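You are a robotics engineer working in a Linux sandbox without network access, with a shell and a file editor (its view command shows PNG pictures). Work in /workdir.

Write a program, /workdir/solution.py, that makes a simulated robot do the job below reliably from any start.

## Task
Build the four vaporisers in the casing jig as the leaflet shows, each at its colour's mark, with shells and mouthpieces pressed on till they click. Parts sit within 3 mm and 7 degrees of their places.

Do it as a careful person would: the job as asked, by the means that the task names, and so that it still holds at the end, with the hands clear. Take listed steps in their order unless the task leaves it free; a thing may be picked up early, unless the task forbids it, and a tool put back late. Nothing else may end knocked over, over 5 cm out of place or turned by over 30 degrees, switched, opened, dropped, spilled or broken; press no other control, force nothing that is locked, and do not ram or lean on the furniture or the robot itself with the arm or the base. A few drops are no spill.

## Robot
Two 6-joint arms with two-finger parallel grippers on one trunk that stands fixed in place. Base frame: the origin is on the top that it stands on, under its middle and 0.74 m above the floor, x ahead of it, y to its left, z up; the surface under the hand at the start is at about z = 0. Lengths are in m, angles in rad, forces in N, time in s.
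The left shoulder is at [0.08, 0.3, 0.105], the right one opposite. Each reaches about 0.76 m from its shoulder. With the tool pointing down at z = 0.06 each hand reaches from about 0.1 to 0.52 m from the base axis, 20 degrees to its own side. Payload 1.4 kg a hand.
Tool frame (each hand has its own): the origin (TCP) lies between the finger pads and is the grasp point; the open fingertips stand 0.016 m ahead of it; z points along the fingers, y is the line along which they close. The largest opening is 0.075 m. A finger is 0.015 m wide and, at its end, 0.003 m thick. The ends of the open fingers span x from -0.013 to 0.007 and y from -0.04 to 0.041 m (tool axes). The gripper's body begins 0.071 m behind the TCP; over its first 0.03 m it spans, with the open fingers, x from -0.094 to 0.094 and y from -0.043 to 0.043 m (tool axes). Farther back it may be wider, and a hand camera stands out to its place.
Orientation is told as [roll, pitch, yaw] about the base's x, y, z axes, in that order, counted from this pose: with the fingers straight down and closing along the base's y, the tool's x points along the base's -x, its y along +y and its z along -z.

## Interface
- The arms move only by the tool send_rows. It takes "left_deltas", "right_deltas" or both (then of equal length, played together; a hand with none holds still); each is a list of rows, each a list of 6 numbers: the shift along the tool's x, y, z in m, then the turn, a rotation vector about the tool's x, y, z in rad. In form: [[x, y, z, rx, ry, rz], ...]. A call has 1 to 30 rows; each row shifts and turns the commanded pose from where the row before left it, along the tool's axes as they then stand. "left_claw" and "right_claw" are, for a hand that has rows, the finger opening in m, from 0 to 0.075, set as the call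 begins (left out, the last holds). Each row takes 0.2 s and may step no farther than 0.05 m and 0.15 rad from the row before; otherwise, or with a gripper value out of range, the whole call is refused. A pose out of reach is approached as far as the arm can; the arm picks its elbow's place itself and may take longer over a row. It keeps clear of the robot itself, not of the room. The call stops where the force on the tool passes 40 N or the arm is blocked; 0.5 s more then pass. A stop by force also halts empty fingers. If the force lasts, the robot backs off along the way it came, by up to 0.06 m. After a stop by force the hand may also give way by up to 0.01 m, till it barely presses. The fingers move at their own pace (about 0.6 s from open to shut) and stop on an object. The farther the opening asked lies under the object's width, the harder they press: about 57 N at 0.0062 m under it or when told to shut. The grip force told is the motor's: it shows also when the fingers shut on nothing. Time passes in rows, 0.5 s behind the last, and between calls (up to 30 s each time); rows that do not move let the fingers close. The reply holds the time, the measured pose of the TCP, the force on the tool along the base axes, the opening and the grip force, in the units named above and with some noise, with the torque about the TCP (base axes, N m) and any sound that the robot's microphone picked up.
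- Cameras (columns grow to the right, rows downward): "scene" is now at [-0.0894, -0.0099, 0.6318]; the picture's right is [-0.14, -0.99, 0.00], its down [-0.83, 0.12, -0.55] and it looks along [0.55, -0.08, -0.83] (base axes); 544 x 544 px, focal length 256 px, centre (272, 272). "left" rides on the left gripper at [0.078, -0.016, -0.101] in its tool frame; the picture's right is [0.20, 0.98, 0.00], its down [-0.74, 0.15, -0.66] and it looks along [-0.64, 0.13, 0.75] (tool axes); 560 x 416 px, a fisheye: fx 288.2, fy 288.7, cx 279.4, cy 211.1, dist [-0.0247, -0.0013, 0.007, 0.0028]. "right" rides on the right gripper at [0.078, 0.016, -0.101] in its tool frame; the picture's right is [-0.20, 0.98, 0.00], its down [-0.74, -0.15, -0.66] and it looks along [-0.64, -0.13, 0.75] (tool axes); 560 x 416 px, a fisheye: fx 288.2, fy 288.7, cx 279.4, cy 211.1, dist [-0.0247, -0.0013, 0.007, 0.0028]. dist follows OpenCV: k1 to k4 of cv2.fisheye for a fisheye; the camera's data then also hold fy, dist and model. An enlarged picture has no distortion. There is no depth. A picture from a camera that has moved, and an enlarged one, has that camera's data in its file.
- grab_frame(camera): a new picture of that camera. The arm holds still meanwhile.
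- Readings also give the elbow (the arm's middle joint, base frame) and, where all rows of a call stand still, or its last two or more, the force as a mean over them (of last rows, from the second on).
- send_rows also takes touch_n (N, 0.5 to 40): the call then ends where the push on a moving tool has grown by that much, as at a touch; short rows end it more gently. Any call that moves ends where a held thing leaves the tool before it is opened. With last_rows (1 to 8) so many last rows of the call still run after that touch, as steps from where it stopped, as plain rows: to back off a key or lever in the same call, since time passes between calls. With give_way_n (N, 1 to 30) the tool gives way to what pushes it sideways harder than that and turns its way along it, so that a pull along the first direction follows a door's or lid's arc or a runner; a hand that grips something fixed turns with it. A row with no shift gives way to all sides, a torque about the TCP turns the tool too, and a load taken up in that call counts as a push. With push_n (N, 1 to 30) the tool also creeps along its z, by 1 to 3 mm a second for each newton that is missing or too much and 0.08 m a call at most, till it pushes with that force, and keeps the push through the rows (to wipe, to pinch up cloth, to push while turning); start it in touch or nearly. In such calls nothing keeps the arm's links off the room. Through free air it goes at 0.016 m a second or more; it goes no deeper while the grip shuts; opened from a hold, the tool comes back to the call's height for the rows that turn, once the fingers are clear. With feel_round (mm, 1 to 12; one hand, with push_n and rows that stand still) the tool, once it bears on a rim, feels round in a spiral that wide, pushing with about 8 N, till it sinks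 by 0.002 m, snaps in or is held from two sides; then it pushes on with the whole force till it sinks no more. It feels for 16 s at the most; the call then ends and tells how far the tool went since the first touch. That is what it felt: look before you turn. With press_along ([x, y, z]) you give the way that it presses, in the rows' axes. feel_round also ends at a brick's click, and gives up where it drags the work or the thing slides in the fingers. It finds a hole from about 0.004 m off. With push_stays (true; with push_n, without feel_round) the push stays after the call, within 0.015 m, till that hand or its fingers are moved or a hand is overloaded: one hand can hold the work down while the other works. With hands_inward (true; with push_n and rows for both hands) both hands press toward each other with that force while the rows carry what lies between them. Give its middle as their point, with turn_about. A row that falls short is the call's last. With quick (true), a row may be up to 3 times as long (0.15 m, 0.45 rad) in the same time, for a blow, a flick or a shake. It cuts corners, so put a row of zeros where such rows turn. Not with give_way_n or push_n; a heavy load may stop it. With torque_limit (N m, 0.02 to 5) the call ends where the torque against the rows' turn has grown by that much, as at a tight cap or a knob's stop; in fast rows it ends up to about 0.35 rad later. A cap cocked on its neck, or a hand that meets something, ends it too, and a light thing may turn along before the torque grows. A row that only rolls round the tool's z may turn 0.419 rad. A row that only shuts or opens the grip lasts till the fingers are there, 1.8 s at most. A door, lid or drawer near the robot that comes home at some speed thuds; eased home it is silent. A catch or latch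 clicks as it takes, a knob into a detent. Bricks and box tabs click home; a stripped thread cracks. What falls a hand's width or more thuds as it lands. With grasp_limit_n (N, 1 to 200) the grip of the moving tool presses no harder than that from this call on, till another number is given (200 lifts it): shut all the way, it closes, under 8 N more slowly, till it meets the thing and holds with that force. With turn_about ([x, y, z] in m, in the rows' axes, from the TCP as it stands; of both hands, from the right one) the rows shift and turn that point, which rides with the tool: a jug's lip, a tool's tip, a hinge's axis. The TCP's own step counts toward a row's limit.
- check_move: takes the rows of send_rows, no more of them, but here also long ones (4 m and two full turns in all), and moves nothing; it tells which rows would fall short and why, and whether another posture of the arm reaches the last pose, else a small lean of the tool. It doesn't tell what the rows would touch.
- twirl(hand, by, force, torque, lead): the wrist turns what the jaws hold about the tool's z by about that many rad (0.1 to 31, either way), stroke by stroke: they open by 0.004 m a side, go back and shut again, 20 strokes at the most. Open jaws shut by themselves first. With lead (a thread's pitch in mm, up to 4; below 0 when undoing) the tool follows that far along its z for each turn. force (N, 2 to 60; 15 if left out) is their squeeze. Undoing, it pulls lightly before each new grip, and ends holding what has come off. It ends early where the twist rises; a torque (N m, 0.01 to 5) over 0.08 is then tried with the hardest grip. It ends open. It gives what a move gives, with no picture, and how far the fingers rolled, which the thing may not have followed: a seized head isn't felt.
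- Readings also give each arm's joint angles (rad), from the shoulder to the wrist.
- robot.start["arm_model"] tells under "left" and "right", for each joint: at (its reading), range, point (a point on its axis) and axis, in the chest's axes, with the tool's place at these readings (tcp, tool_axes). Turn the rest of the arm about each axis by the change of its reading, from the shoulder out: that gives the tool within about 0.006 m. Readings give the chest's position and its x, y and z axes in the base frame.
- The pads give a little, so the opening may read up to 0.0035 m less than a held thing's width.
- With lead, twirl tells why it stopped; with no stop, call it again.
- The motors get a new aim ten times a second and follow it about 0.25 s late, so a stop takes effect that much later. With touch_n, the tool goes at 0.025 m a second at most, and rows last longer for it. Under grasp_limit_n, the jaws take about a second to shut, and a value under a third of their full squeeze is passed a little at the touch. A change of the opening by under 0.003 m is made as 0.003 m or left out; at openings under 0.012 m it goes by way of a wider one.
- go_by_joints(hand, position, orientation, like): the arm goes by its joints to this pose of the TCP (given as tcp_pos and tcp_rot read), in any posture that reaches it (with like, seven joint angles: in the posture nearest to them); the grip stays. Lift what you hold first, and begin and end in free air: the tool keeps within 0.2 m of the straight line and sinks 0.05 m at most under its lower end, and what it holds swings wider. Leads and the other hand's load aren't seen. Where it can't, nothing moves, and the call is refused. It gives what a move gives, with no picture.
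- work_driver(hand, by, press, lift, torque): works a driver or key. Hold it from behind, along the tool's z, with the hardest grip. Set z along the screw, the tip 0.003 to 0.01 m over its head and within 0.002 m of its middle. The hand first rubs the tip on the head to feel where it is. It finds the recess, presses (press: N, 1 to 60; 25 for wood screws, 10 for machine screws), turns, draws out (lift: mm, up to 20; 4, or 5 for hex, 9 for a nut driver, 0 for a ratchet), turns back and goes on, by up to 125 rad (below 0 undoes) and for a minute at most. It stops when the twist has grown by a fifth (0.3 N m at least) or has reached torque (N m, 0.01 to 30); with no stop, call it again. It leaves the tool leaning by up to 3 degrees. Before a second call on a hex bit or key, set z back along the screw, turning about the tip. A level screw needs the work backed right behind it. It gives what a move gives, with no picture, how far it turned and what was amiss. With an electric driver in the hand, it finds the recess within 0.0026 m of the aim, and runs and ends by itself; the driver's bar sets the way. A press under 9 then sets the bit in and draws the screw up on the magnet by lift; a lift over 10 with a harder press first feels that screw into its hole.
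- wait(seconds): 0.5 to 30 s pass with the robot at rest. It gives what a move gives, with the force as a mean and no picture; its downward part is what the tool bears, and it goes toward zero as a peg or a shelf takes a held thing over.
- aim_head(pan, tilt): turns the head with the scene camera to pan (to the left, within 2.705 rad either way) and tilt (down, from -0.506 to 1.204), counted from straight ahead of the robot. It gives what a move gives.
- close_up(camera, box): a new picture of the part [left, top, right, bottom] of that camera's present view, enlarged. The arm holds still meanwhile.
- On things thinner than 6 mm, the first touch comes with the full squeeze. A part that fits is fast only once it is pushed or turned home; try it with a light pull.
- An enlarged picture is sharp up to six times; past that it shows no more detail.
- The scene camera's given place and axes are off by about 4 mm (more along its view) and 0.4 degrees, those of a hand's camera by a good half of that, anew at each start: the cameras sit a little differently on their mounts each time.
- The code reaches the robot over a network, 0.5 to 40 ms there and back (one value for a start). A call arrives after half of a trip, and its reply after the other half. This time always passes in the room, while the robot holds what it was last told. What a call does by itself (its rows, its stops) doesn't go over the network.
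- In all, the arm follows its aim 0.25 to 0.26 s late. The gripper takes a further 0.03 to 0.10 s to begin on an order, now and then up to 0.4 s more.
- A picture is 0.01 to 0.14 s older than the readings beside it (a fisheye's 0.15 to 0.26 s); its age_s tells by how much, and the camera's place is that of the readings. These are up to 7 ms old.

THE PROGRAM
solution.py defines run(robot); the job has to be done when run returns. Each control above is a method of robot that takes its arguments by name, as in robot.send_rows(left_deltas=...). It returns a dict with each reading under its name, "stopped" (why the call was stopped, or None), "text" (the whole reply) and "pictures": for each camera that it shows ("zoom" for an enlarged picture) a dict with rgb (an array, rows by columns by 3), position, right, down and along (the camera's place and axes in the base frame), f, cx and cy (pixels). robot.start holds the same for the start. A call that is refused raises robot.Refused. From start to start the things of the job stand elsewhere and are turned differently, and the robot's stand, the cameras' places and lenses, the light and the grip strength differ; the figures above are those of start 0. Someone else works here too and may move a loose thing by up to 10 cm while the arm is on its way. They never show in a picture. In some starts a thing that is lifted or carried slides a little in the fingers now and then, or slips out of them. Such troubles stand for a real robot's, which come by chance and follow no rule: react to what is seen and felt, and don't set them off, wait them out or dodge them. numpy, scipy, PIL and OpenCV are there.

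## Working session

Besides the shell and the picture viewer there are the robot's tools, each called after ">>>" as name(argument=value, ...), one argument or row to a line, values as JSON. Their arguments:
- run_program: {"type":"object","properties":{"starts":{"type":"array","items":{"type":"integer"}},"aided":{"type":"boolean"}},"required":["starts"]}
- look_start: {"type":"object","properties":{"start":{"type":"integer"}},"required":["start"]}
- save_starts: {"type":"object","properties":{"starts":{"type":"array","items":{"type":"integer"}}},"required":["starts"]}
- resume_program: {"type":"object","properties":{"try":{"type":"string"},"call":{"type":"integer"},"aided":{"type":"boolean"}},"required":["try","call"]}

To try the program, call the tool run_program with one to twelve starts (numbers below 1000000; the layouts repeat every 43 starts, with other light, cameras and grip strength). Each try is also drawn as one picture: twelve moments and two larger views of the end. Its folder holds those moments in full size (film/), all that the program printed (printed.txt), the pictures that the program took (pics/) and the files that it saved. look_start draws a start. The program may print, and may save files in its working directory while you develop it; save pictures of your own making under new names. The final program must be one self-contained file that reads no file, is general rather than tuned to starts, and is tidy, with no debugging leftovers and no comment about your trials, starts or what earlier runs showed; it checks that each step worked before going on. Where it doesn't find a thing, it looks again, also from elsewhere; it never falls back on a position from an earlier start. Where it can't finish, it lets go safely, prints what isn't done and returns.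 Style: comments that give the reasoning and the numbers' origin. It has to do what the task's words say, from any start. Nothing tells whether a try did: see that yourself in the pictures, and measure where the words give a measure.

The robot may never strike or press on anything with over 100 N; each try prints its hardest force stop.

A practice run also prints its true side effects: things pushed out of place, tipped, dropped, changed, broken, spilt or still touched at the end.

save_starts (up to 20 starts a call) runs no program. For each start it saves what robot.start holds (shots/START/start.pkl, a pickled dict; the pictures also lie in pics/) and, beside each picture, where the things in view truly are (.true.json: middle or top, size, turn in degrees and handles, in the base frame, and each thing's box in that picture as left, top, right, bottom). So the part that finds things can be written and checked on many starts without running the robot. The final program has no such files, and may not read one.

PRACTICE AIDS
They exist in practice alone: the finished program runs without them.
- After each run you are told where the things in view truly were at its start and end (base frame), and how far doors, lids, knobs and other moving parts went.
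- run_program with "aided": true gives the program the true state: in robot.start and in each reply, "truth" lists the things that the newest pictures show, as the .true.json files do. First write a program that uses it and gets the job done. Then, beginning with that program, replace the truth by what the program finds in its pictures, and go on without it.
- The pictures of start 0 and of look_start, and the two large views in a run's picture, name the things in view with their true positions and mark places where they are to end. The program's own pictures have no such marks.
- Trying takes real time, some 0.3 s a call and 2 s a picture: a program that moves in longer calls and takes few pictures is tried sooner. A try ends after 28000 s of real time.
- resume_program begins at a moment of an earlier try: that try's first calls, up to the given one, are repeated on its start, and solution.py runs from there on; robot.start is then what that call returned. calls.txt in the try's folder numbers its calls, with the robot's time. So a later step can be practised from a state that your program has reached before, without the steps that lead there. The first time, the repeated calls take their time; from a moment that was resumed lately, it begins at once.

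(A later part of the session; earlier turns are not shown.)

```bash
cd /workdir; cat runs/003*/printed.txt | head -100 | cut -c1-260; ls runs/003*/pics | tail -20; ls runs
```

```text
/workdir/runs/003_start0 ['.link', 'solution.py', 'printed.txt', 'pics'] 3.13.15 (main, Aug  5 2026, 12:25:43) [GCC 15.3.0] 2
zero t 1.1 [0.3983, -0.2979, 0.1307] [0.003, -0.002, 0.0] [0.2, 0.7, -0.1] [0.003, 0.435, 0.0, 1.271, 1.435, 1.567, 0.005] None [] 1.1
clock: 1.1
left_tcp_pos: [0.3977, 0.2973, 0.1316]
left_tcp_rot: [-0.003, 0.0, 0.0]
left_ft_force: [0.0, -0.1, -0.3]
left_mean force: [-0.12, 0.1, 0.0]
left_ft_torque: [0.02, 0.02, 0.04]
left_gripper_width: 0.0749
left_grasp_force: 0.1
left_joint angles: [0.005, 0.435, 0.0, 1.267, 1.44, 1.567, 0.007]
left_elbow: [0.1909, 0.2988, 0.345]
right_tcp_pos: [0.3983, -0.2979, 0.1307]
right_tcp_rot: [0.003, -0.002, 0.0]
right_ft_force: [0.2, 0.7, -0.1]
right_mean force: [-0.23, 0.02, -0.07]
right_ft_torque: [-0.01, 0.0, 0.0]
right_gripper_width: 0.0749
right_grasp_force: 0.1
right_joint angles: [0.003, 0.435, 0.0, 1.271, 1.435, 1.567, 0.005]
right_elbow: [0.1909, -0.2989, 0.3438]
right joints allow a turn about the tool's z of: [2.094, -2.094]
chest position: [0.0, 0.0001, 0.105]
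chest axes: [[1.0, 0.0, 0.0], [0.0, 1.0, 0.0], [0.0, 0.0, 1.0]]
head pan, tilt: [-0.14, 0.984]
dict_keys(['stopped', 'text', 'clock', 'left_tcp_pos', 'left_tcp_rot', 'left_ft_force', 'left_mean force', 'left_ft_torque', 'left_gripper_width', 'left_grasp_force', 'left_joint angles', 'left_elbow', 'right_tcp_pos', 'right_tcp_rot', 'right_ft_force', 'right
zero t 1.9 [0.3983, -0.2979, 0.1307] [0.003, -0.002, 0.0] [-0.1, -0.4, -0.2] [0.003, 0.435, 0.0, 1.271, 1.435, 1.567, 0.005] None [] 1.8
zero t 2.6 [0.3983, -0.2979, 0.1307] [0.003, -0.002, 0.0] [0.0, 0.4, -0.4] [0.003, 0.435, 0.0, 1.271, 1.435, 1.567, 0.005] None [] 2.6
zero t 3.3 [0.3983, -0.2979, 0.1307] [0.003, -0.002, 0.0] [0.1, -1.3, 0.2] [0.003, 0.435, 0.0, 1.271, 1.435, 1.567, 0.005] None [] 3.3
y+1 t 4.0 [0.3987, -0.2972, 0.1316] [0.003, -0.003, 0.0] [-0.3, -0.6, -0.8] [0.007, 0.435, 0.0, 1.265, 1.438, 1.567, 0.005] None [] 4.0
y+1 t 4.7 [0.398, -0.2973, 0.1303] [0.003, 0.0, 0.002] [1.1, -0.6, 0.7] [0.007, 0.435, 0.0, 1.272, 1.435, 1.567, 0.005] None [] 4.6
y+1 t 5.5 [0.398, -0.2966, 0.1304] [0.003, 0.0, 0.002] [0.4, -0.9, 0.6] [0.009, 0.435, 0.0, 1.272, 1.435, 1.567, 0.007] None [] 5.4
y+1 t 6.2 [0.3977, -0.296, 0.1305] [0.003, 0.0, 0.002] [0.9, -0.3, 0.6] [0.009, 0.435, 0.0, 1.272, 1.435, 1.567, 0.007] None [] 6.6
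y+1 t 6.9 [0.3977, -0.2945, 0.1303] [0.003, 0.0, 0.002] [-0.2, -0.7, -0.4] [0.014, 0.435, 0.0, 1.272, 1.435, 1.567, 0.012] None [] 7.3
y+1 t 7.6 [0.3979, -0.2927, 0.1305] [0.003, 0.0, 0.002] [1.1, 0.1, 0.4] [0.017, 0.435, 0.0, 1.272, 1.435, 1.567, 0.016] None [] 8.0
y+1 t 8.3 [0.3981, -0.2915, 0.1312] [0.003, -0.002, 0.002] [-0.3, -0.5, -0.5] [0.021, 0.435, 0.0, 1.269, 1.436, 1.567, 0.021] None [] 8.8
y+1 t 9.1 [0.398, -0.2901, 0.1302] [0.003, -0.002, 0.002] [0.2, -0.3, 0.2] [0.024, 0.435, 0.0, 1.274, 1.433, 1.567, 0.023] None [] 9.4
y+1 t 9.8 [0.3981, -0.2888, 0.1306] [0.003, -0.002, 0.002] [0.5, -0.6, 0.0] [0.028, 0.433, 0.0, 1.274, 1.433, 1.567, 0.026] None [] 10.1
y+1 t 10.5 [0.3979, -0.288, 0.1307] [0.003, -0.002, 0.002] [0.0, -0.2, -1.5] [0.03, 0.433, 0.0, 1.272, 1.433, 1.567, 0.028] None [] 10.7
y-1 t 11.2 [0.3981, -0.2889, 0.1308] [0.003, -0.002, 0.0] [0.6, -0.5, -0.1] [0.028, 0.433, 0.0, 1.271, 1.435, 1.567, 0.028] None [] 12.1
y-1 t 11.9 [0.398, -0.2896, 0.131] [0.003, -0.002, -0.002] [0.2, -0.3, -0.5] [0.026, 0.433, 0.0, 1.271, 1.435, 1.567, 0.028] None [] 12.8
y-1 t 12.6 [0.3981, -0.2906, 0.131] [0.003, -0.002, -0.003] [0.4, 0.3, -0.2] [0.023, 0.433, 0.0, 1.271, 1.435, 1.567, 0.026] None [] 13.5
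y-1 t 13.4 [0.3989, -0.2923, 0.1313] [0.003, -0.003, -0.003] [-0.7, -0.5, -0.5] [0.019, 0.435, 0.0, 1.267, 1.435, 1.567, 0.023] None [] 14.2
y-1 t 14.1 [0.3979, -0.2925, 0.13] [0.003, 0.0, -0.003] [0.4, -0.2, 0.7] [0.017, 0.433, 0.0, 1.276, 1.433, 1.567, 0.021] None [] 15.0
y-1 t 14.8 [0.3974, -0.2939, 0.1299] [0.003, 0.0, -0.003] [-0.1, 0.3, -0.1] [0.014, 0.433, 0.0, 1.278, 1.431, 1.567, 0.017] None [] 15.7
y-1 t 15.5 [0.3975, -0.2948, 0.1301] [0.003, 0.0, -0.003] [-0.7, -0.4, -0.5] [0.012, 0.433, 0.0, 1.278, 1.433, 1.567, 0.016] None [] 16.5
y-1 t 16.2 [0.3981, -0.2959, 0.1305] [0.003, -0.002, -0.003] [1.8, 0.2, 0.5] [0.009, 0.433, 0.0, 1.274, 1.433, 1.567, 0.012] None [] 17.7
y-1 t 16.9 [0.3991, -0.2966, 0.1316] [0.003, -0.003, -0.003] [-1.5, 0.5, -0.3] [0.007, 0.436, 0.0, 1.265, 1.436, 1.567, 0.01] None [] 18.5
y-1 t 17.7 [0.3981, -0.2984, 0.1306] [0.003, 0.0, -0.003] [2.0, 0.3, 0.4] [0.003, 0.435, 0.0, 1.272, 1.435, 1.567, 0.005] None [] 19.1
up2 t 18.4 [0.3988, -0.2983, 0.1337] [0.003, -0.003, -0.003] [-2.4, 0.5, -0.8] [0.003, 0.436, 0.0, 1.255, 1.445, 1.567, 0.005] None [] 19.8
up2 t 19.1 [0.399, -0.299, 0.1359] [0.003, -0.005, -0.004] [-2.1, 0.5, -1.0] [0.002, 0.438, 0.0, 1.244, 1.456, 1.567, 0.003] None [] 20.4
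up2 t 19.8 [0.3987, -0.2984, 0.1369] [0.003, -0.003, -0.002] [-1.1, -1.0, -1.2] [0.002, 0.436, 0.0, 1.243, 1.459, 1.567, 0.005] None [] 21.1
up2 t 20.6 [0.3992, -0.2982, 0.1392] [0.003, -0.005, -0.002] [-1.2, -0.2, -1.5] [0.003, 0.44, 0.0, 1.23, 1.468, 1.567, 0.005] None [] 22.0
up2 t 21.3 [0.3991, -0.2989, 0.1408] [0.003, -0.003, -0.002] [-1.7, -0.8, -1.4] [0.002, 0.442, 0.0, 1.22, 1.477, 1.567, 0.003] None [] 23.3
up2 t 22.0 [0.3988, -0.2977, 0.1425] [0.003, -0.003, 0.0] [-0.4, 0.6, -0.8] [0.005, 0.442, 0.0, 1.213, 1.484, 1.567, 0.003] None [] 24.0
up2 t 22.7 [0.3991, -0.2986, 0.145] [0.003, -0.005, -0.002] [-1.3, 0.0, -0.9] [0.002, 0.443, 0.0, 1.203, 1.492, 1.567, 0.003] None [] 24.6
up2 t 23.4 [0.398, -0.2982, 0.1469] [0.003, -0.003, 0.0] [-1.5, -0.1, -0.8] [0.003, 0.443, 0.0, 1.196, 1.501, 1.567, 0.003] None [] 25.3
up2 t 24.1 [0.3987, -0.2984, 0.149] [0.003, -0.003, 0.0] [-1.2, -0.4, -0.6] [0.003, 0.445, 0.0, 1.182, 1.51, 1.567, 0.003] None [] 26.1
up2 t 24.9 [0.3984, -0.2974, 0.1511] [0.003, -0.003, 0.0] [-2.4, 0.1, -0.6] [0.005, 0.447, 0.0, 1.173, 1.518, 1.567, 0.005] None [] 26.8
down2 t 25.6 [0.3983, -0.2985, 0.1494] [0.003, -0.001, -0.002] [0.3, 0.2, 0.8] [0.003, 0.447, 0.0, 1.178, 1.515, 1.567, 0.005] None [] 27.6
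down2 t 26.3 [0.3976, -0.2982, 0.1474] [0.003, 0.002, -0.002] [2.4, -0.4, 0.5] [0.003, 0.445, 0.0, 1.189, 1.51, 1.567, 0.005] None [] 28.9
down2 t 27.0 [0.3973, -0.2975, 0.145] [0.003, 0.002, 0.0] [1.2, 0.1, 1.0] [0.005, 0.443, 0.0, 1.203, 1.497, 1.567, 0.005] None [] 29.6
down2 t 27.7 [0.3985, -0.2971, 0.1432] [0.003, 0.0, 0.0] [0.7, -1.5, 0.1] [0.007, 0.443, 0.0, 1.21, 1.489, 1.567, 0.005] None [] 30.3
down2 t 28.4 [0.3979, -0.2973, 0.1409] [0.003, 0.002, 0.0] [1.0, -0.4, 0.2] [0.005, 0.442, 0.0, 1.22, 1.482, 1.567, 0.005] None [] 31.0
down2 t 29.2 [0.3983, -0.2981, 0.1388] [0.003, 0.0, 0.0] [2.0, 0.1, 1.0] [0.003, 0.44, 0.0, 1.232, 1.47, 1.567, 0.005] None [] 31.6
down2 t 29.9 [0.3988, -0.2979, 0.1367] [0.003, -0.002, -0.002] [0.3, -1.0, 0.3] [0.003, 0.44, 0.0, 1.241, 1.461, 1.567, 0.005] None [] 32.4
down2 t 30.6 [0.3974, -0.298, 0.1337] [0.004, 0.002, 0.0] [1.6, 0.0, 0.7] [0.005, 0.435, 0.0, 1.258, 1.45, 1.567, 0.005] None [] 33.1
down2 t 31.3 [0.3973, -0.2974, 0.1313] [0.004, 0.002, 0.0] [1.8, 0.0, 0.3] [0.005, 0.433, 0.0, 1.271, 1.438, 1.567, 0.005] None [] 34.3
down2 t 32.0 [0.3971, -0.2977, 0.1298] [0.004, 0.0, 0.0] [1.6, 0.8, 0.9] [0.005, 0.433, 0.0, 1.279, 1.431, 1.567, 0.005] None [] 35.0
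back2 t 32.8 [0.3959, -0.2976, 0.1293] [0.004, 0.002, 0.0] [1.7, 0.2, -0.7] [0.005, 0.428, 0.0, 1.288, 1.428, 1.567, 0.005] None [] 35.7
back2 t 33.5 [0.3942, -0.2981, 0.1298] [0.004, 0.0, -0.002] [2.8, 0.3, 0.6] [0.003, 0.419, 0.0, 1.299, 1.426, 1.567, 0.005] None [] 36.5
back2 t 34.2 [0.3918, -0.2985, 0.1305] [0.004, 0.002, -0.002] [1.1, -0.4, 1.0] [0.002, 0.408, 0.0, 1.309, 1.424, 1.567, 0.005] None [] 37.2
back2 t 34.9 [0.3898, -0.2973, 0.1301] [0.004, 0.002, 0.0] [2.3, 0.2, 1.6] [0.005, 0.401, 0.0, 1.321, 1.421, 1.567, 0.005] None [] 37.9
back2 t 35.6 [0.3878, -0.2978, 0.1298] [0.004, 0.002, 0.0] [2.1, 0.4, 0.5] [0.005, 0.393, 0.0, 1.333, 1.417, 1.567, 0.005] None [] 38.6
back2 t 36.4 [0.3856, -0.2972, 0.13] [0.004, 0.002, 0.0] [1.1, -0.2, 0.0] [0.005, 0.384, 0.0, 1.347, 1.414, 1.567, 0.005] None [] 39.8
back2 t 37.1 [0.3841, -0.2974, 0.1306] [0.004, 0.002, 0.0] [0.9, 0.3, 0.7] [0.005, 0.377, 0.0, 1.353, 1.414, 1.567, 0.005] None [] 40.5
back2 t 37.8 [0.3822, -0.2972, 0.1306] [0.004, 0.002, 0.0] [1.2, -0.5, 0.7] [0.005, 0.37, 0.0, 1.365, 1.41, 1.567, 0.005] None [] 41.2
back2 t 38.5 [0.3799, -0.2975, 0.1301] [0.004, 0.002, 0.0] [1.7, 0.1, 0.0] [0.007, 0.36, 0.0, 1.381, 1.405, 1.567, 0.005] None [] 41.8
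back2 t 39.2 [0.3776, -0.2974, 0.1303] [0.004, 0.002, 0.0] [1.4, -0.5, 0.2] [0.007, 0.349, 0.0, 1.393, 1.401, 1.567, 0.005] None [] 42.6
fwd2 t 39.9 [0.3788, -0.2976, 0.1305] [0.004, 0.0, 0.0] [-1.6, 0.3, -1.0] [0.005, 0.353, 0.0, 1.388, 1.401, 1.567, 0.005] None [] 43.4
fwd2 t 40.7 [0.3818, -0.2976, 0.1301] [0.003, -0.003, 0.0] [-1.8, 0.5, -0.3] [0.005, 0.363, 0.0, 1.374, 1.403, 1.567, 0.005] None [] 44.0
fwd2 t 41.4 [0.3837, -0.298, 0.1304] [0.003, -0.003, 0.0] [-2.9, -0.2, -1.6] [0.003, 0.368, 0.0, 1.365, 1.405, 1.567, 0.005] None [] 45.2
fwd2 t 42.1 [0.3857, -0.2973, 0.1305] [0.003, -0.003, 0.0] [-2.0, -0.6, -1.0] [0.007, 0.379, 0.0, 1.351, 1.408, 1.567, 0.005] None [] 46.0
fwd2 t 42.8 [0.3883, -0.2979, 0.1307] [0.003, -0.003, 0.0] [-1.9, 0.0, -0.8] [0.005, 0.387, 0.0, 1.335, 1.414, 1.567, 0.005] None [] 46.8
fwd2 t 43.5 [0.3896, -0.298, 0.131] [0.003, -0.003, -0.002] [-1.7, 0.2, -0.3] [0.003, 0.394, 0.0, 1.328, 1.415, 1.567, 0.005] None [] 47.4
fwd2 t 44.2 [0.3923, -0.2976, 0.131] [0.003, -0.003, 0.0] [-2.2, 0.8, -0.8] [0.005, 0.405, 0.0, 1.311, 1.421, 1.567, 0.005] None [] 48.2
fwd2 t 45.0 [0.3939, -0.2969, 0.1313] [0.003, -0.005, 0.0] [-0.9, -0.4, -0.1] [0.007, 0.412, 0.0, 1.3, 1.424, 1.567, 0.005] None [] 48.9
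fwd2 t 45.7 [0.3959, -0.2974, 0.1313] [0.003, -0.003, 0.0] [-1.7, -0.8, 0.3] [0.005, 0.422, 0.0, 1.285, 1.429, 1.567, 0.005] None [] 49.5
fwd2 t 46.4 [0.3985, -0.2985, 0.1317] [0.003, -0.005, -0.002] [0.6, 0.8, -0.5] [0.003, 0.431, 0.0, 1.271, 1.433, 1.567, 0.005] None [] 50.9
back100 t 47.9 [0.297, -0.2957, 0.1299] [0.003, 0.0, 0.0] [1.4, 0.4, -0.2] [0.014, 0.033, 0.0, 1.773, 1.335, 1.567, 0.014] None [] 52.4
wait t 49.4 [0.2968, -0.2957, 0.1299] [0.003, 0.002, 0.0] [0.6, 0.1, -0.2] [0.014, 0.033, 0.0, 1.773, 1.335, 1.567, 0.014] None [] 53.7
left100 t 51.0 [0.2977, -0.1982, 0.1276] [0.007, 0.0, 0.001] [-1.5, -0.3, -0.4] [0.344, 0.101, 0.0, 1.709, 1.328, 1.564, 0.342] None [] 55.3
wait t 52.5 [0.2978, -0.1981, 0.1276] [0.007, 0.0, 0.001] [-0.2, -0.5, -0.3] [0.344, 0.101, 0.0, 1.709, 1.328, 1.564, 0.342] None [] 57.2
{'stopped': None, 'text': 'right hand would fall short: row 3, 4, 5, 6, 7, 8, 9, 10 (row 3: joint 4 at its end (1 is at the shoulder); short by 0.011 m and 0.0 rad; no clear posture reaches the last pose from here)', 'right hand would fall short': 'row 3, 4, 5
dict_keys(['stopped', 'text', 'taken', 'pictures']) taken 59.065512895584106
3.21 times; it has an f, cx and cy of its own 60.36728239059448
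{'position': array([ 0.2184, -0.1831,  0.2277]), 'right': array([0.2014, 0.9794, 0.0074]), 'down': array([ 0.7377, -0.1566,  0.6568]), 'along': array([ 0.6444, -0.1269, -0.7541]), 'f': 925.9, 'cx': 277.7, 'cy': 392.5, 'age_s': 0.233, 'rgb': (560, 560, 3)}
0.45 times; it has an f, cx and cy of its own 61.66399359703064
{'position': array([ 0.2184, -0.1831,  0.2277]), 'right': array([0.2014, 0.9794, 0.0074]), 'down': array([ 0.7377, -0.1566,  0.6568]), 'along': array([ 0.6444, -0.1269, -0.7541]), 'f': 130.5, 'cx': 279.8, 'cy': 279.8, 'age_s': 0.229, 'rgb': (560, 560, 3)}
3.22 times; it has an f, cx and cy of its own 62.84076642990112
000_left.json
000_left.png
000_right.json
000_right.png
000_scene.json
000_scene.png
080_right.json
080_right.png
081_zoom.json
081_zoom.png
082_zoom.json
082_zoom.png
083_zoom.json
083_zoom.png
084_zoom.json
084_zoom.png
085_zoom.json
085_zoom.png
001_start0
003_start0
```

View /workdir/runs/003_start0/pics/006_zoom.png

```text
The path /workdir/runs/003_start0/pics/006_zoom.png does not exist. Please provide a valid path.
```

```bash
cd /workdir; cat > mont.py <<'EOF'
import sys
from PIL import Image
def mont(files,out,cols=3,size=None):
    ims=[Image.open(f).convert('RGB') for f in files]
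    if size: ims=[im.resize((size,int(size*im.height/im.width)),Image.LANCZOS) for im in ims]
    w=max(i.width for i in ims);h=max(i.height for i in ims)
    rows=(len(ims)+cols-1)//cols
    W=Image.new('RGB',(w*min(cols,len(ims)),h*rows))
    for k,im in enumerate(ims): W.paste(im,((k%cols)*w,(k//cols)*h))
    W.save(out)
if __name__=='__main__':
    a=sys.argv[1:]
    cols=3;size=None
    while a[0].startswith('-'):
        if a[0]=='-c': cols=int(a[1])
        if a[0]=='-s': size=int(a[1])
        a=a[2:]
    mont(a,'/tmp/m.png',cols,size)
EOF
python3 mont.py runs/003*/pics/08*.png; python3 -c "
import pickle;s=pickle.load(open('shots/0/start.pkl','rb'));print({k:v for k,v in s['pictures']['right'].items() if k!='rgb'})
for i in range(6):
  s=pickle.load(open(f'shots/{i}/start.pkl','rb'));print(s['pictures']['right']['f'],s['pictures']['right']['cx'],s['pictures']['right']['dist'],s['pictures']['scene']['f'],s['pictures']['right']['rgb'].shape,s['chest position'],s['arm_model']['right']['point'][0])
"; cat runs/003*/calls.txt | tail -5
```

```text
{'position': array([ 0.3188, -0.2824,  0.2307]), 'right': array([0.2044, 0.9789, 0.0029]), 'down': array([ 0.7367, -0.1557,  0.658 ]), 'along': array([ 0.6446, -0.1324, -0.7529]), 'f': 288.2, 'cx': 279.4, 'cy': 211.1, 'fy': 288.7, 'dist': array([-0.0247, -0.0013,  0.007 ,  0.0028]), 'model': 'fisheye', 'age_s': 0.233}
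288.2 279.4 [-0.0247 -0.0013  0.007   0.0028] 256.3 (416, 560, 3) [0.0, 0.0001, 0.105] [0.06, -0.3, -0.0409]
288.2 279.4 [-0.0247 -0.0013  0.007   0.0028] 278.6 (416, 560, 3) [0.0, -0.0002, 0.1051] [0.06, -0.3, -0.0409]
288.2 279.4 [-0.0247 -0.0013  0.007   0.0028] 210.4 (416, 560, 3) [0.0001, 0.0002, 0.1048] [0.06, -0.3, -0.0409]
288.2 279.4 [-0.0247 -0.0013  0.007   0.0028] 230.9 (416, 560, 3) [-0.0001, 0.0001, 0.1051] [0.06, -0.3, -0.0409]
288.2 279.4 [-0.0247 -0.0013  0.007   0.0028] 215.0 (416, 560, 3) [0.0001, -0.0001, 0.1051] [0.06, -0.3, -0.0409]
288.2 279.4 [-0.0247 -0.0013  0.007   0.0028] 256.1 (416, 560, 3) [0.0001, -0.0, 0.1049] [0.06, -0.3, -0.0409]
71 52.5 s close_up
72 52.5 s close_up
73 52.5 s close_up
74 52.6 s close_up
75 52.6 s close_up
```

View /tmp/m.png

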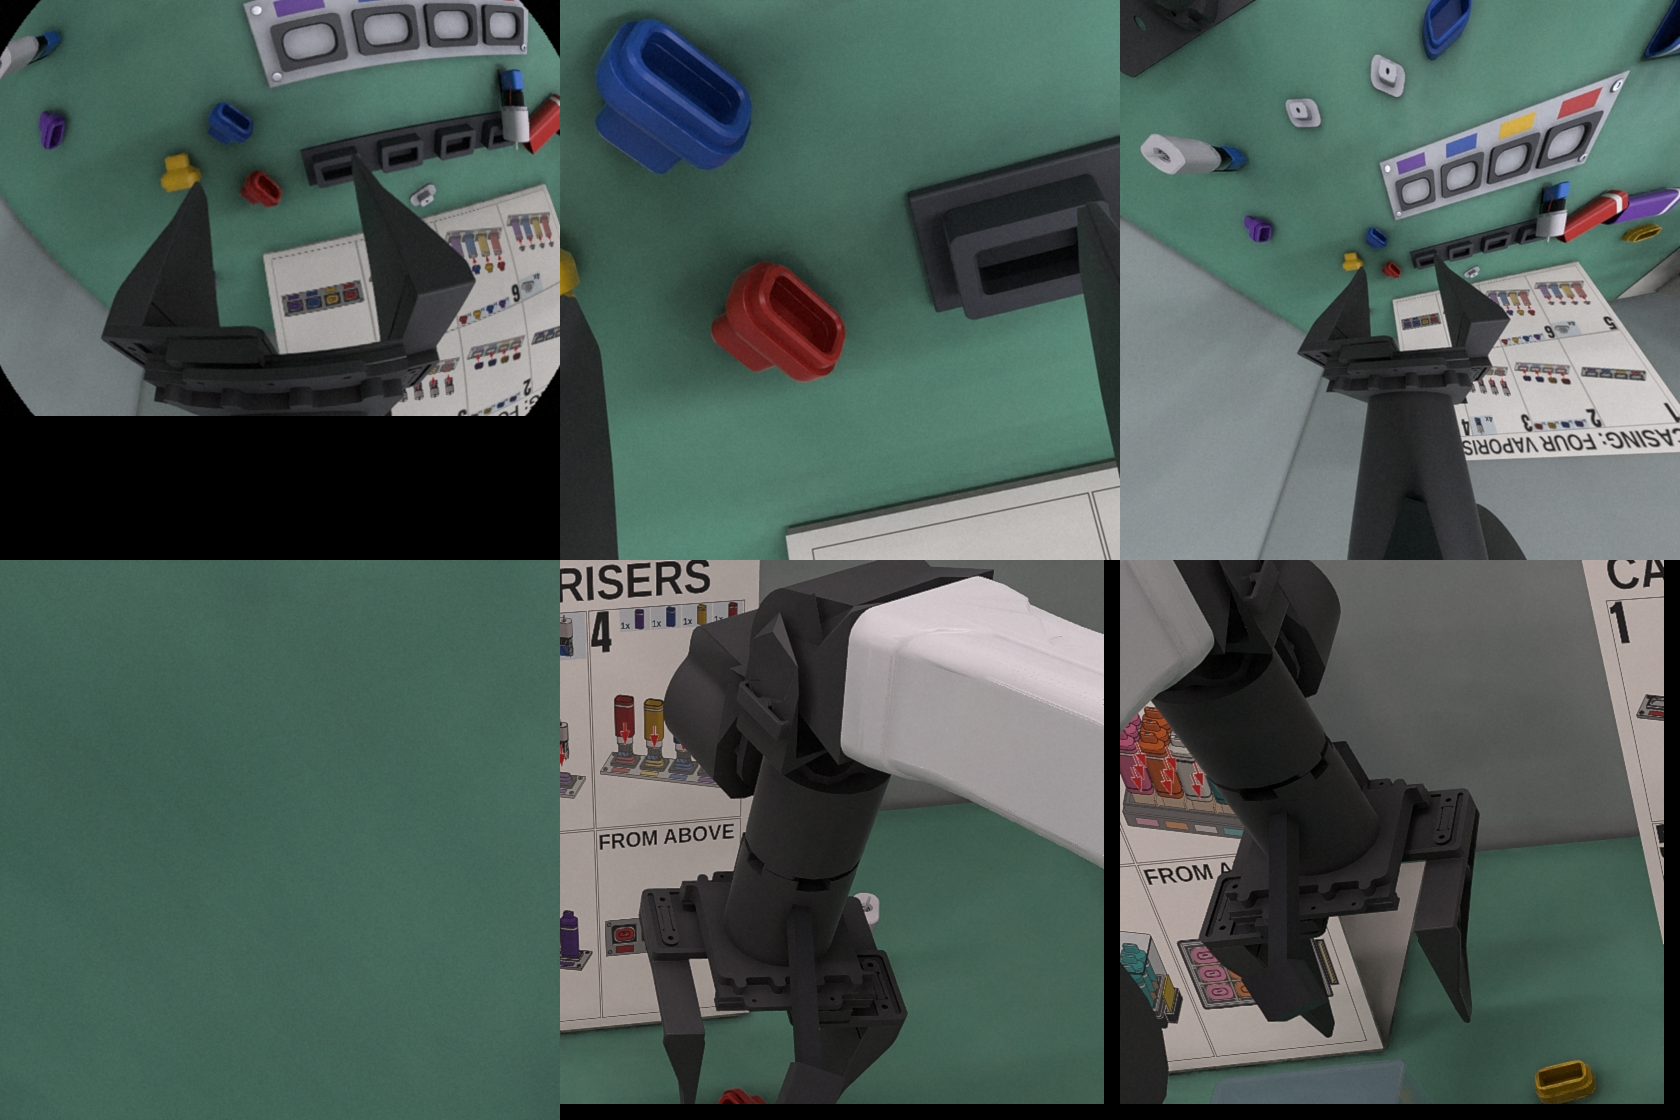

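```bash
mkdir -p /workdir/dev; cd /workdir; cat > dev/kin.py <<'EOF'
import numpy as np
from scipy.spatial.transform import Rotation
DOWN = np.diag([-1.0, 1.0, -1.0])
def rot(v):
    v=np.asarray(v,float); a=np.sqrt(v@v)
    if a<1e-12: return np.eye(3)
    x,y,z=v/a; K=np.array([[0,-z,y],[z,0,-x],[-y,x,0]])
    return np.eye(3)+np.sin(a)*K+(1-np.cos(a))*K@K
def rotvec(R): return Rotation.from_matrix(R).as_rotvec()
def rx(a): return rot([a,0,0])
def ry(a): return rot([0,a,0])
def rz(a): return rot([0,0,a])
def pose(R=None,p=(0,0,0)):
    T=np.eye(4)
    if R is not None: T[:3,:3]=R
    T[:3,3]=p
    return T
def inv(T): return pose(T[:3,:3].T,-T[:3,:3].T@T[:3,3])
def apply(T,P): return np.asarray(P)@T[:3,:3].T+T[:3,3]
def tool_pose(r,h):
    a=r[h+'_tcp_rot']
    return pose(rz(a[2])@ry(a[1])@rx(a[0])@DOWN,r[h+'_tcp_pos'])
def cam_pose(p):
    R=np.array([p['right'],p['down'],p['along']],float).T
    U,_,V=np.linalg.svd(R)
    return pose(U@V,p['position'])
UP,FORE,FOFF,L4,L6,OFF=0.264,0.25224,0.24017,0.0739,0.1664,0.0440
LIM=np.array([[-2.58309,3.01942],[-1.53589,2.05949],[0.03491,3.05433],[-1.53589,1.53589],[-1.53589,1.53589],[-2.05949,2.05949]])
class Kin:
    """canonical joints: q0 about +z, q1..q3 about +y, q4 about link x, q5 about tool z"""
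    def __init__(s,h):
        s.h=h; s.side=1 if h=='left' else -1
        s.base=np.array([0.06,0.3*s.side,0.105])
        s.lim=LIM.copy()
        if h=='left': s.lim[0]=-LIM[0,::-1]
    def from_read(s,a):
        g=-s.side
        return np.array([g*a[0],a[1],a[3],a[4],g*(a[5]-np.pi/2),g*a[6]])
    def frames(s,q):
        T0=pose(rz(q[0]),s.base)
        T1=T0@pose(ry(q[1]),[0.02,0,0])
        T2=T1@pose(ry(q[2]),[0,0,UP])
        T3=T2@pose(ry(q[3]),[-FORE*np.sin(FOFF),0,FORE*np.cos(FOFF)])
        T4=T3@pose(rx(q[4]),[0,0,L4])
        T5=T4@pose(rz(q[5]))
        return [T0,T1,T2,T3,T4,T5,T5@pose(None,[OFF,0,L6])]
    def fk(s,q): return s.frames(q)[-1]
    def ik(s,T):
        w=apply(T,[-OFF,0,-L6])-s.base
        q0=np.arctan2(w[1],w[0]); R=rz(-q0)@T[:3,:3]; z=R[:,2]
        q4=-np.arcsin(np.clip(z[1],-1,1)); pit=np.arctan2(z[0],z[2])
        if pit<-1: pit+=2*np.pi
        M=(ry(pit)@rx(q4)).T@R; q5=np.arctan2(M[1,0],M[0,0])
        x=np.hypot(w[0],w[1])-0.02-L4*np.sin(pit); zz=w[2]-L4*np.cos(pit)
        c=(x*x+zz*zz-UP**2-FORE**2)/(2*UP*FORE)
        if abs(c)>1: return None
        e=np.arccos(c); q1=np.arctan2(x,zz)-np.arctan2(FORE*np.sin(e),UP+FORE*np.cos(e))
        q2=e+FOFF
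        return np.array([q0,q1,q2,pit-q1-q2,q4,q5])
    def ok(s,q,m=0.03): return q is not None and (q>s.lim[:,0]+m).all() and (q<s.lim[:,1]-m).all()
def rows_between(T0,T1,step=0.045,turn=0.14,n=None):
    d=np.linalg.norm(T1[:3,3]-T0[:3,3]); v=rotvec(T0[:3,:3].T@T1[:3,:3])
    n=n or max(1,int(np.ceil(max(d/step,np.linalg.norm(v)/turn))))
    return [pose(T0[:3,:3]@rot(v*k/n),T0[:3,3]+(T1[:3,3]-T0[:3,3])*k/n) for k in range(1,n+1)]
def to_rows(T0,Ts):
    out=[]
    for T in Ts:
        D=inv(T0)@T; out.append([float(x) for x in np.r_[D[:3,3],rotvec(D[:3,:3])]]); T0=T
    return out
def joint_path(k,q0,q1,step=0.045,turn=0.14,n=1):
    while True:
        Ts=[k.fk(q0+(q1-q0)*i/n) for i in range(n+1)]
        R=np.array(to_rows(Ts[0],Ts[1:]))
        if np.linalg.norm(R[:,:3],axis=1).max()<=step and np.linalg.norm(R[:,3:],axis=1).max()<=turn: return Ts
        n+=1
EOF
cat > /tmp/t.py <<'EOF'
import sys; sys.path.insert(0,'dev')
from kin import *
import pickle
np.set_printoptions(precision=4,suppress=True,linewidth=160)
for i in (0,5,6):
  s=pickle.load(open(f'shots/{i}/start.pkl','rb'))
  for h in ('left','right'):
    k=Kin(h); q=k.from_read(s[h+'_joint angles']); T=tool_pose(s,h); D=inv(k.fk(q))@T
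    print(i,h,q,D[:3,3],rotvec(D[:3,:3]),k.ik(T)-q)
    C=inv(T)@cam_pose(s['pictures'][h]); print('   cam',C[:3,3],rotvec(C[:3,:3]))
k=Kin('right')
for r in np.arange(0.06,0.6,0.03):
    out=[]
    for tilt in (0,0.2,0.4,0.8):
        zs=[z for z in np.arange(0.0,0.4,0.005) if k.ok(k.ik(pose(ry(-tilt)@DOWN,[0.06+r,-0.3,z])))]
        out.append((round(min(zs),3),round(max(zs),3)) if zs else None)
    print(round(r,2),[tuple(map(float,o)) if o else None for o in out])
EOF
python3 /tmp/t.py
```

```text
0 left [-0.005   0.435   1.267   1.44    0.0038 -0.007 ] [0.0002 0.0001 0.0001] [-0.0008 -0.0004  0.    ] [-0.     -0.0013  0.0021 -0.0012 -0.0008 -0.    ]
   cam [ 0.078  -0.0156 -0.1009] [-0.5992 -0.4883  1.305 ]
0 right [ 0.003   0.435   1.271   1.435  -0.0018  0.005 ] [-0.0001  0.0005 -0.0002] [ 0.0008 -0.0014 -0.002 ] [ 0.0018 -0.0011  0.0006 -0.0009  0.0008 -0.0002]
   cam [ 0.0793  0.0157 -0.1001] [-0.5159 -0.6322  1.6918]
5 left [-0.003   0.435   1.265   1.445   0.0038 -0.005 ] [ 0.0002 -0.     -0.0002] [-0.0008  0.0006 -0.    ] [-0.0004 -0.0003 -0.0003  0.0012 -0.0008 -0.0004]
   cam [ 0.0779 -0.0161 -0.1003] [-0.6002 -0.4897  1.3032]
5 right [-0.965   0.037   1.766   1.339   0.0102 -0.965 ] [ 0.0005 -0.0002 -0.0003] [-0.0005  0.0004 -0.    ] [-0.0019  0.     -0.0011  0.0016  0.     -0.0019]
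   cam [ 0.079   0.0166 -0.1   ] [-0.5161 -0.6346  1.69  ]
6 left [-0.003   0.431   1.311   1.396   0.0018 -0.007 ] [ 0.0002 -0.0004 -0.    ] [0.0002 0.0006 0.002 ] [-0.0011 -0.0002  0.0004  0.0004  0.0002  0.0009]
   cam [ 0.0781 -0.0157 -0.1005] [-0.6002 -0.4882  1.3026]
6 right [ 0.003   0.435   1.269   1.442  -0.0018  0.007 ] [-0.0002  0.0005 -0.0003] [-0.0002 -0.0014 -0.001 ] [ 0.0013 -0.0004 -0.0007 -0.0003 -0.0002  0.0003]
   cam [ 0.0789  0.0156 -0.1001] [-0.5154 -0.6326  1.6897]
0.06 [(0.0, 0.115), (0.0, 0.125), (0.0, 0.14), None]
0.09 [(0.0, 0.135), (0.0, 0.155), (0.0, 0.18), (0.09, 0.27)]
0.12 [(0.0, 0.15), (0.0, 0.175), (0.0, 0.21), (0.045, 0.3)]
0.15 [(0.0, 0.16), (0.0, 0.19), (0.0, 0.23), (0.0, 0.325)]
0.18 [(0.0, 0.165), (0.0, 0.205), (0.0, 0.245), (0.0, 0.345)]
0.21 [(0.0, 0.17), (0.0, 0.21), (0.0, 0.255), (0.0, 0.36)]
0.24 [(0.0, 0.17), (0.0, 0.215), (0.0, 0.26), (0.0, 0.37)]
0.27 [(0.0, 0.165), (0.0, 0.215), (0.0, 0.265), (0.0, 0.375)]
0.3 [(0.0, 0.16), (0.0, 0.21), (0.0, 0.265), (0.0, 0.375)]
0.33 [(0.0, 0.15), (0.0, 0.205), (0.0, 0.26), (0.0, 0.375)]
0.36 [(0.0, 0.135), (0.0, 0.195), (0.0, 0.255), (0.0, 0.37)]
0.39 [(0.0, 0.11), (0.0, 0.18), (0.0, 0.245), (0.0, 0.36)]
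0.42 [(0.0, 0.085), (0.0, 0.16), (0.0, 0.23), (0.0, 0.35)]
0.45 [(0.0, 0.045), (0.0, 0.135), (0.0, 0.205), (0.0, 0.33)]
0.48 [None, (0.0, 0.095), (0.0, 0.18), (0.0, 0.31)]
0.51 [None, (0.0, 0.035), (0.0, 0.14), (0.0, 0.285)]
0.54 [None, None, (0.0, 0.085), (0.0, 0.255)]
0.57 [None, None, (0.0, 0.005), (0.0, 0.22)]
0.6 [None, None, None, (0.0, 0.175)]
```

```bash
cd /workdir; cat > dev/exp.py <<'EOF'
import numpy as np, time, pickle
from kin import *
np.set_printoptions(precision=4,suppress=True,linewidth=200)
class Rig:
    def __init__(s,robot):
        s.robot=robot; s.r=robot.start; s.k={h:Kin(h) for h in ('left','right')}; s.log=[]; s.scene=robot.start['pictures'].get('scene'); s.t0=time.time()
    def T(s,h): return tool_pose(s.r,h)
    def q(s,h): return s.k[h].from_read(s.r[h+'_joint angles'])
    def send(s,rows,**kw):
        n=max(len(v) for v in rows.values())
        for h in rows: rows[h]=rows[h]+[[0.0]*6]*(n-len(rows[h]))
        for i in range(0,n,30):
            s.r=s.robot.send_rows(**{h+'_deltas':v[i:i+30] for h,v in rows.items()},**kw)
            if s.r['stopped']: print('STOP',s.r['stopped']); break
        return s.r
    def joints(s,**tg):
        rows={}
        for h,q1 in tg.items():
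            Ts=joint_path(s.k[h],s.q(h),np.array(q1,float)); rows[h]=to_rows(Ts[0],Ts[1:])
        return s.send(rows)
    def line(s,h,T,**kw):
        step=kw.pop('step',0.045)
        return s.send({h:to_rows(s.T(h),rows_between(s.T(h),T,step))},**kw)
    def goto(s,h,T):
        q=s.k[h].ik(T)
        assert s.k[h].ok(q,0.0),q
        return s.joints(**{h:q})
    def keep(s,r,key,tag):
        p=dict(r['pictures'][key]); p['tag']=tag; p['truth']=r.get('truth'); p['read']={k:v for k,v in s.r.items() if k not in('pictures','truth','text')}
        s.log.append(p); return p
    def zoom(s,cam,box,tag=''): return s.keep(s.robot.close_up(camera=cam,box=[float(b) for b in box]),'zoom',cam+':'+tag)
    def frame(s,cam,tag=''):
        p=s.keep(s.robot.grab_frame(camera=cam),cam,cam+':frame:'+tag)
        if cam=='scene': s.scene=p
        return p
    def scene_at(s,P,half,tag=''):
        c=apply(inv(cam_pose(s.scene)),P); u=s.scene['f']*c[:2]/c[2]+272; r=s.scene['f']*half/c[2]
        u=np.clip(u,r,544-r)
        return s.zoom('scene',[u[0]-r,u[1]-r,u[0]+r,u[1]+r],tag)
    def save(s): pickle.dump(s.log,open('log.pkl','wb'))
PARK=[0,-0.6,1.1,1.0,0,0]
EOF
cat > solution.py <<'EOF'
import sys; sys.path.insert(0,'/workdir/dev')
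from exp import *
def run(robot):
    g=Rig(robot); print('wall start',time.time())
    g.joints(left=PARK,right=PARK)
    print(g.q('left'),g.q('right'),g.r['left_ft_force'],g.r['right_ft_force'],g.r['clock'])
    g.r=robot.aim_head(pan=0.0,tilt=1.05); print(g.r['text'][-200:], list(g.r['pictures']))
    g.frame('scene')
    for x in (0.13,0.42):
        for y in (-0.45,-0.15,0.15,0.45):
            g.scene_at([x,y,0],0.19,'tile')
    g.save(); print('wall end',time.time(),g.r['clock'])
EOF
```

```text
(no output)
```

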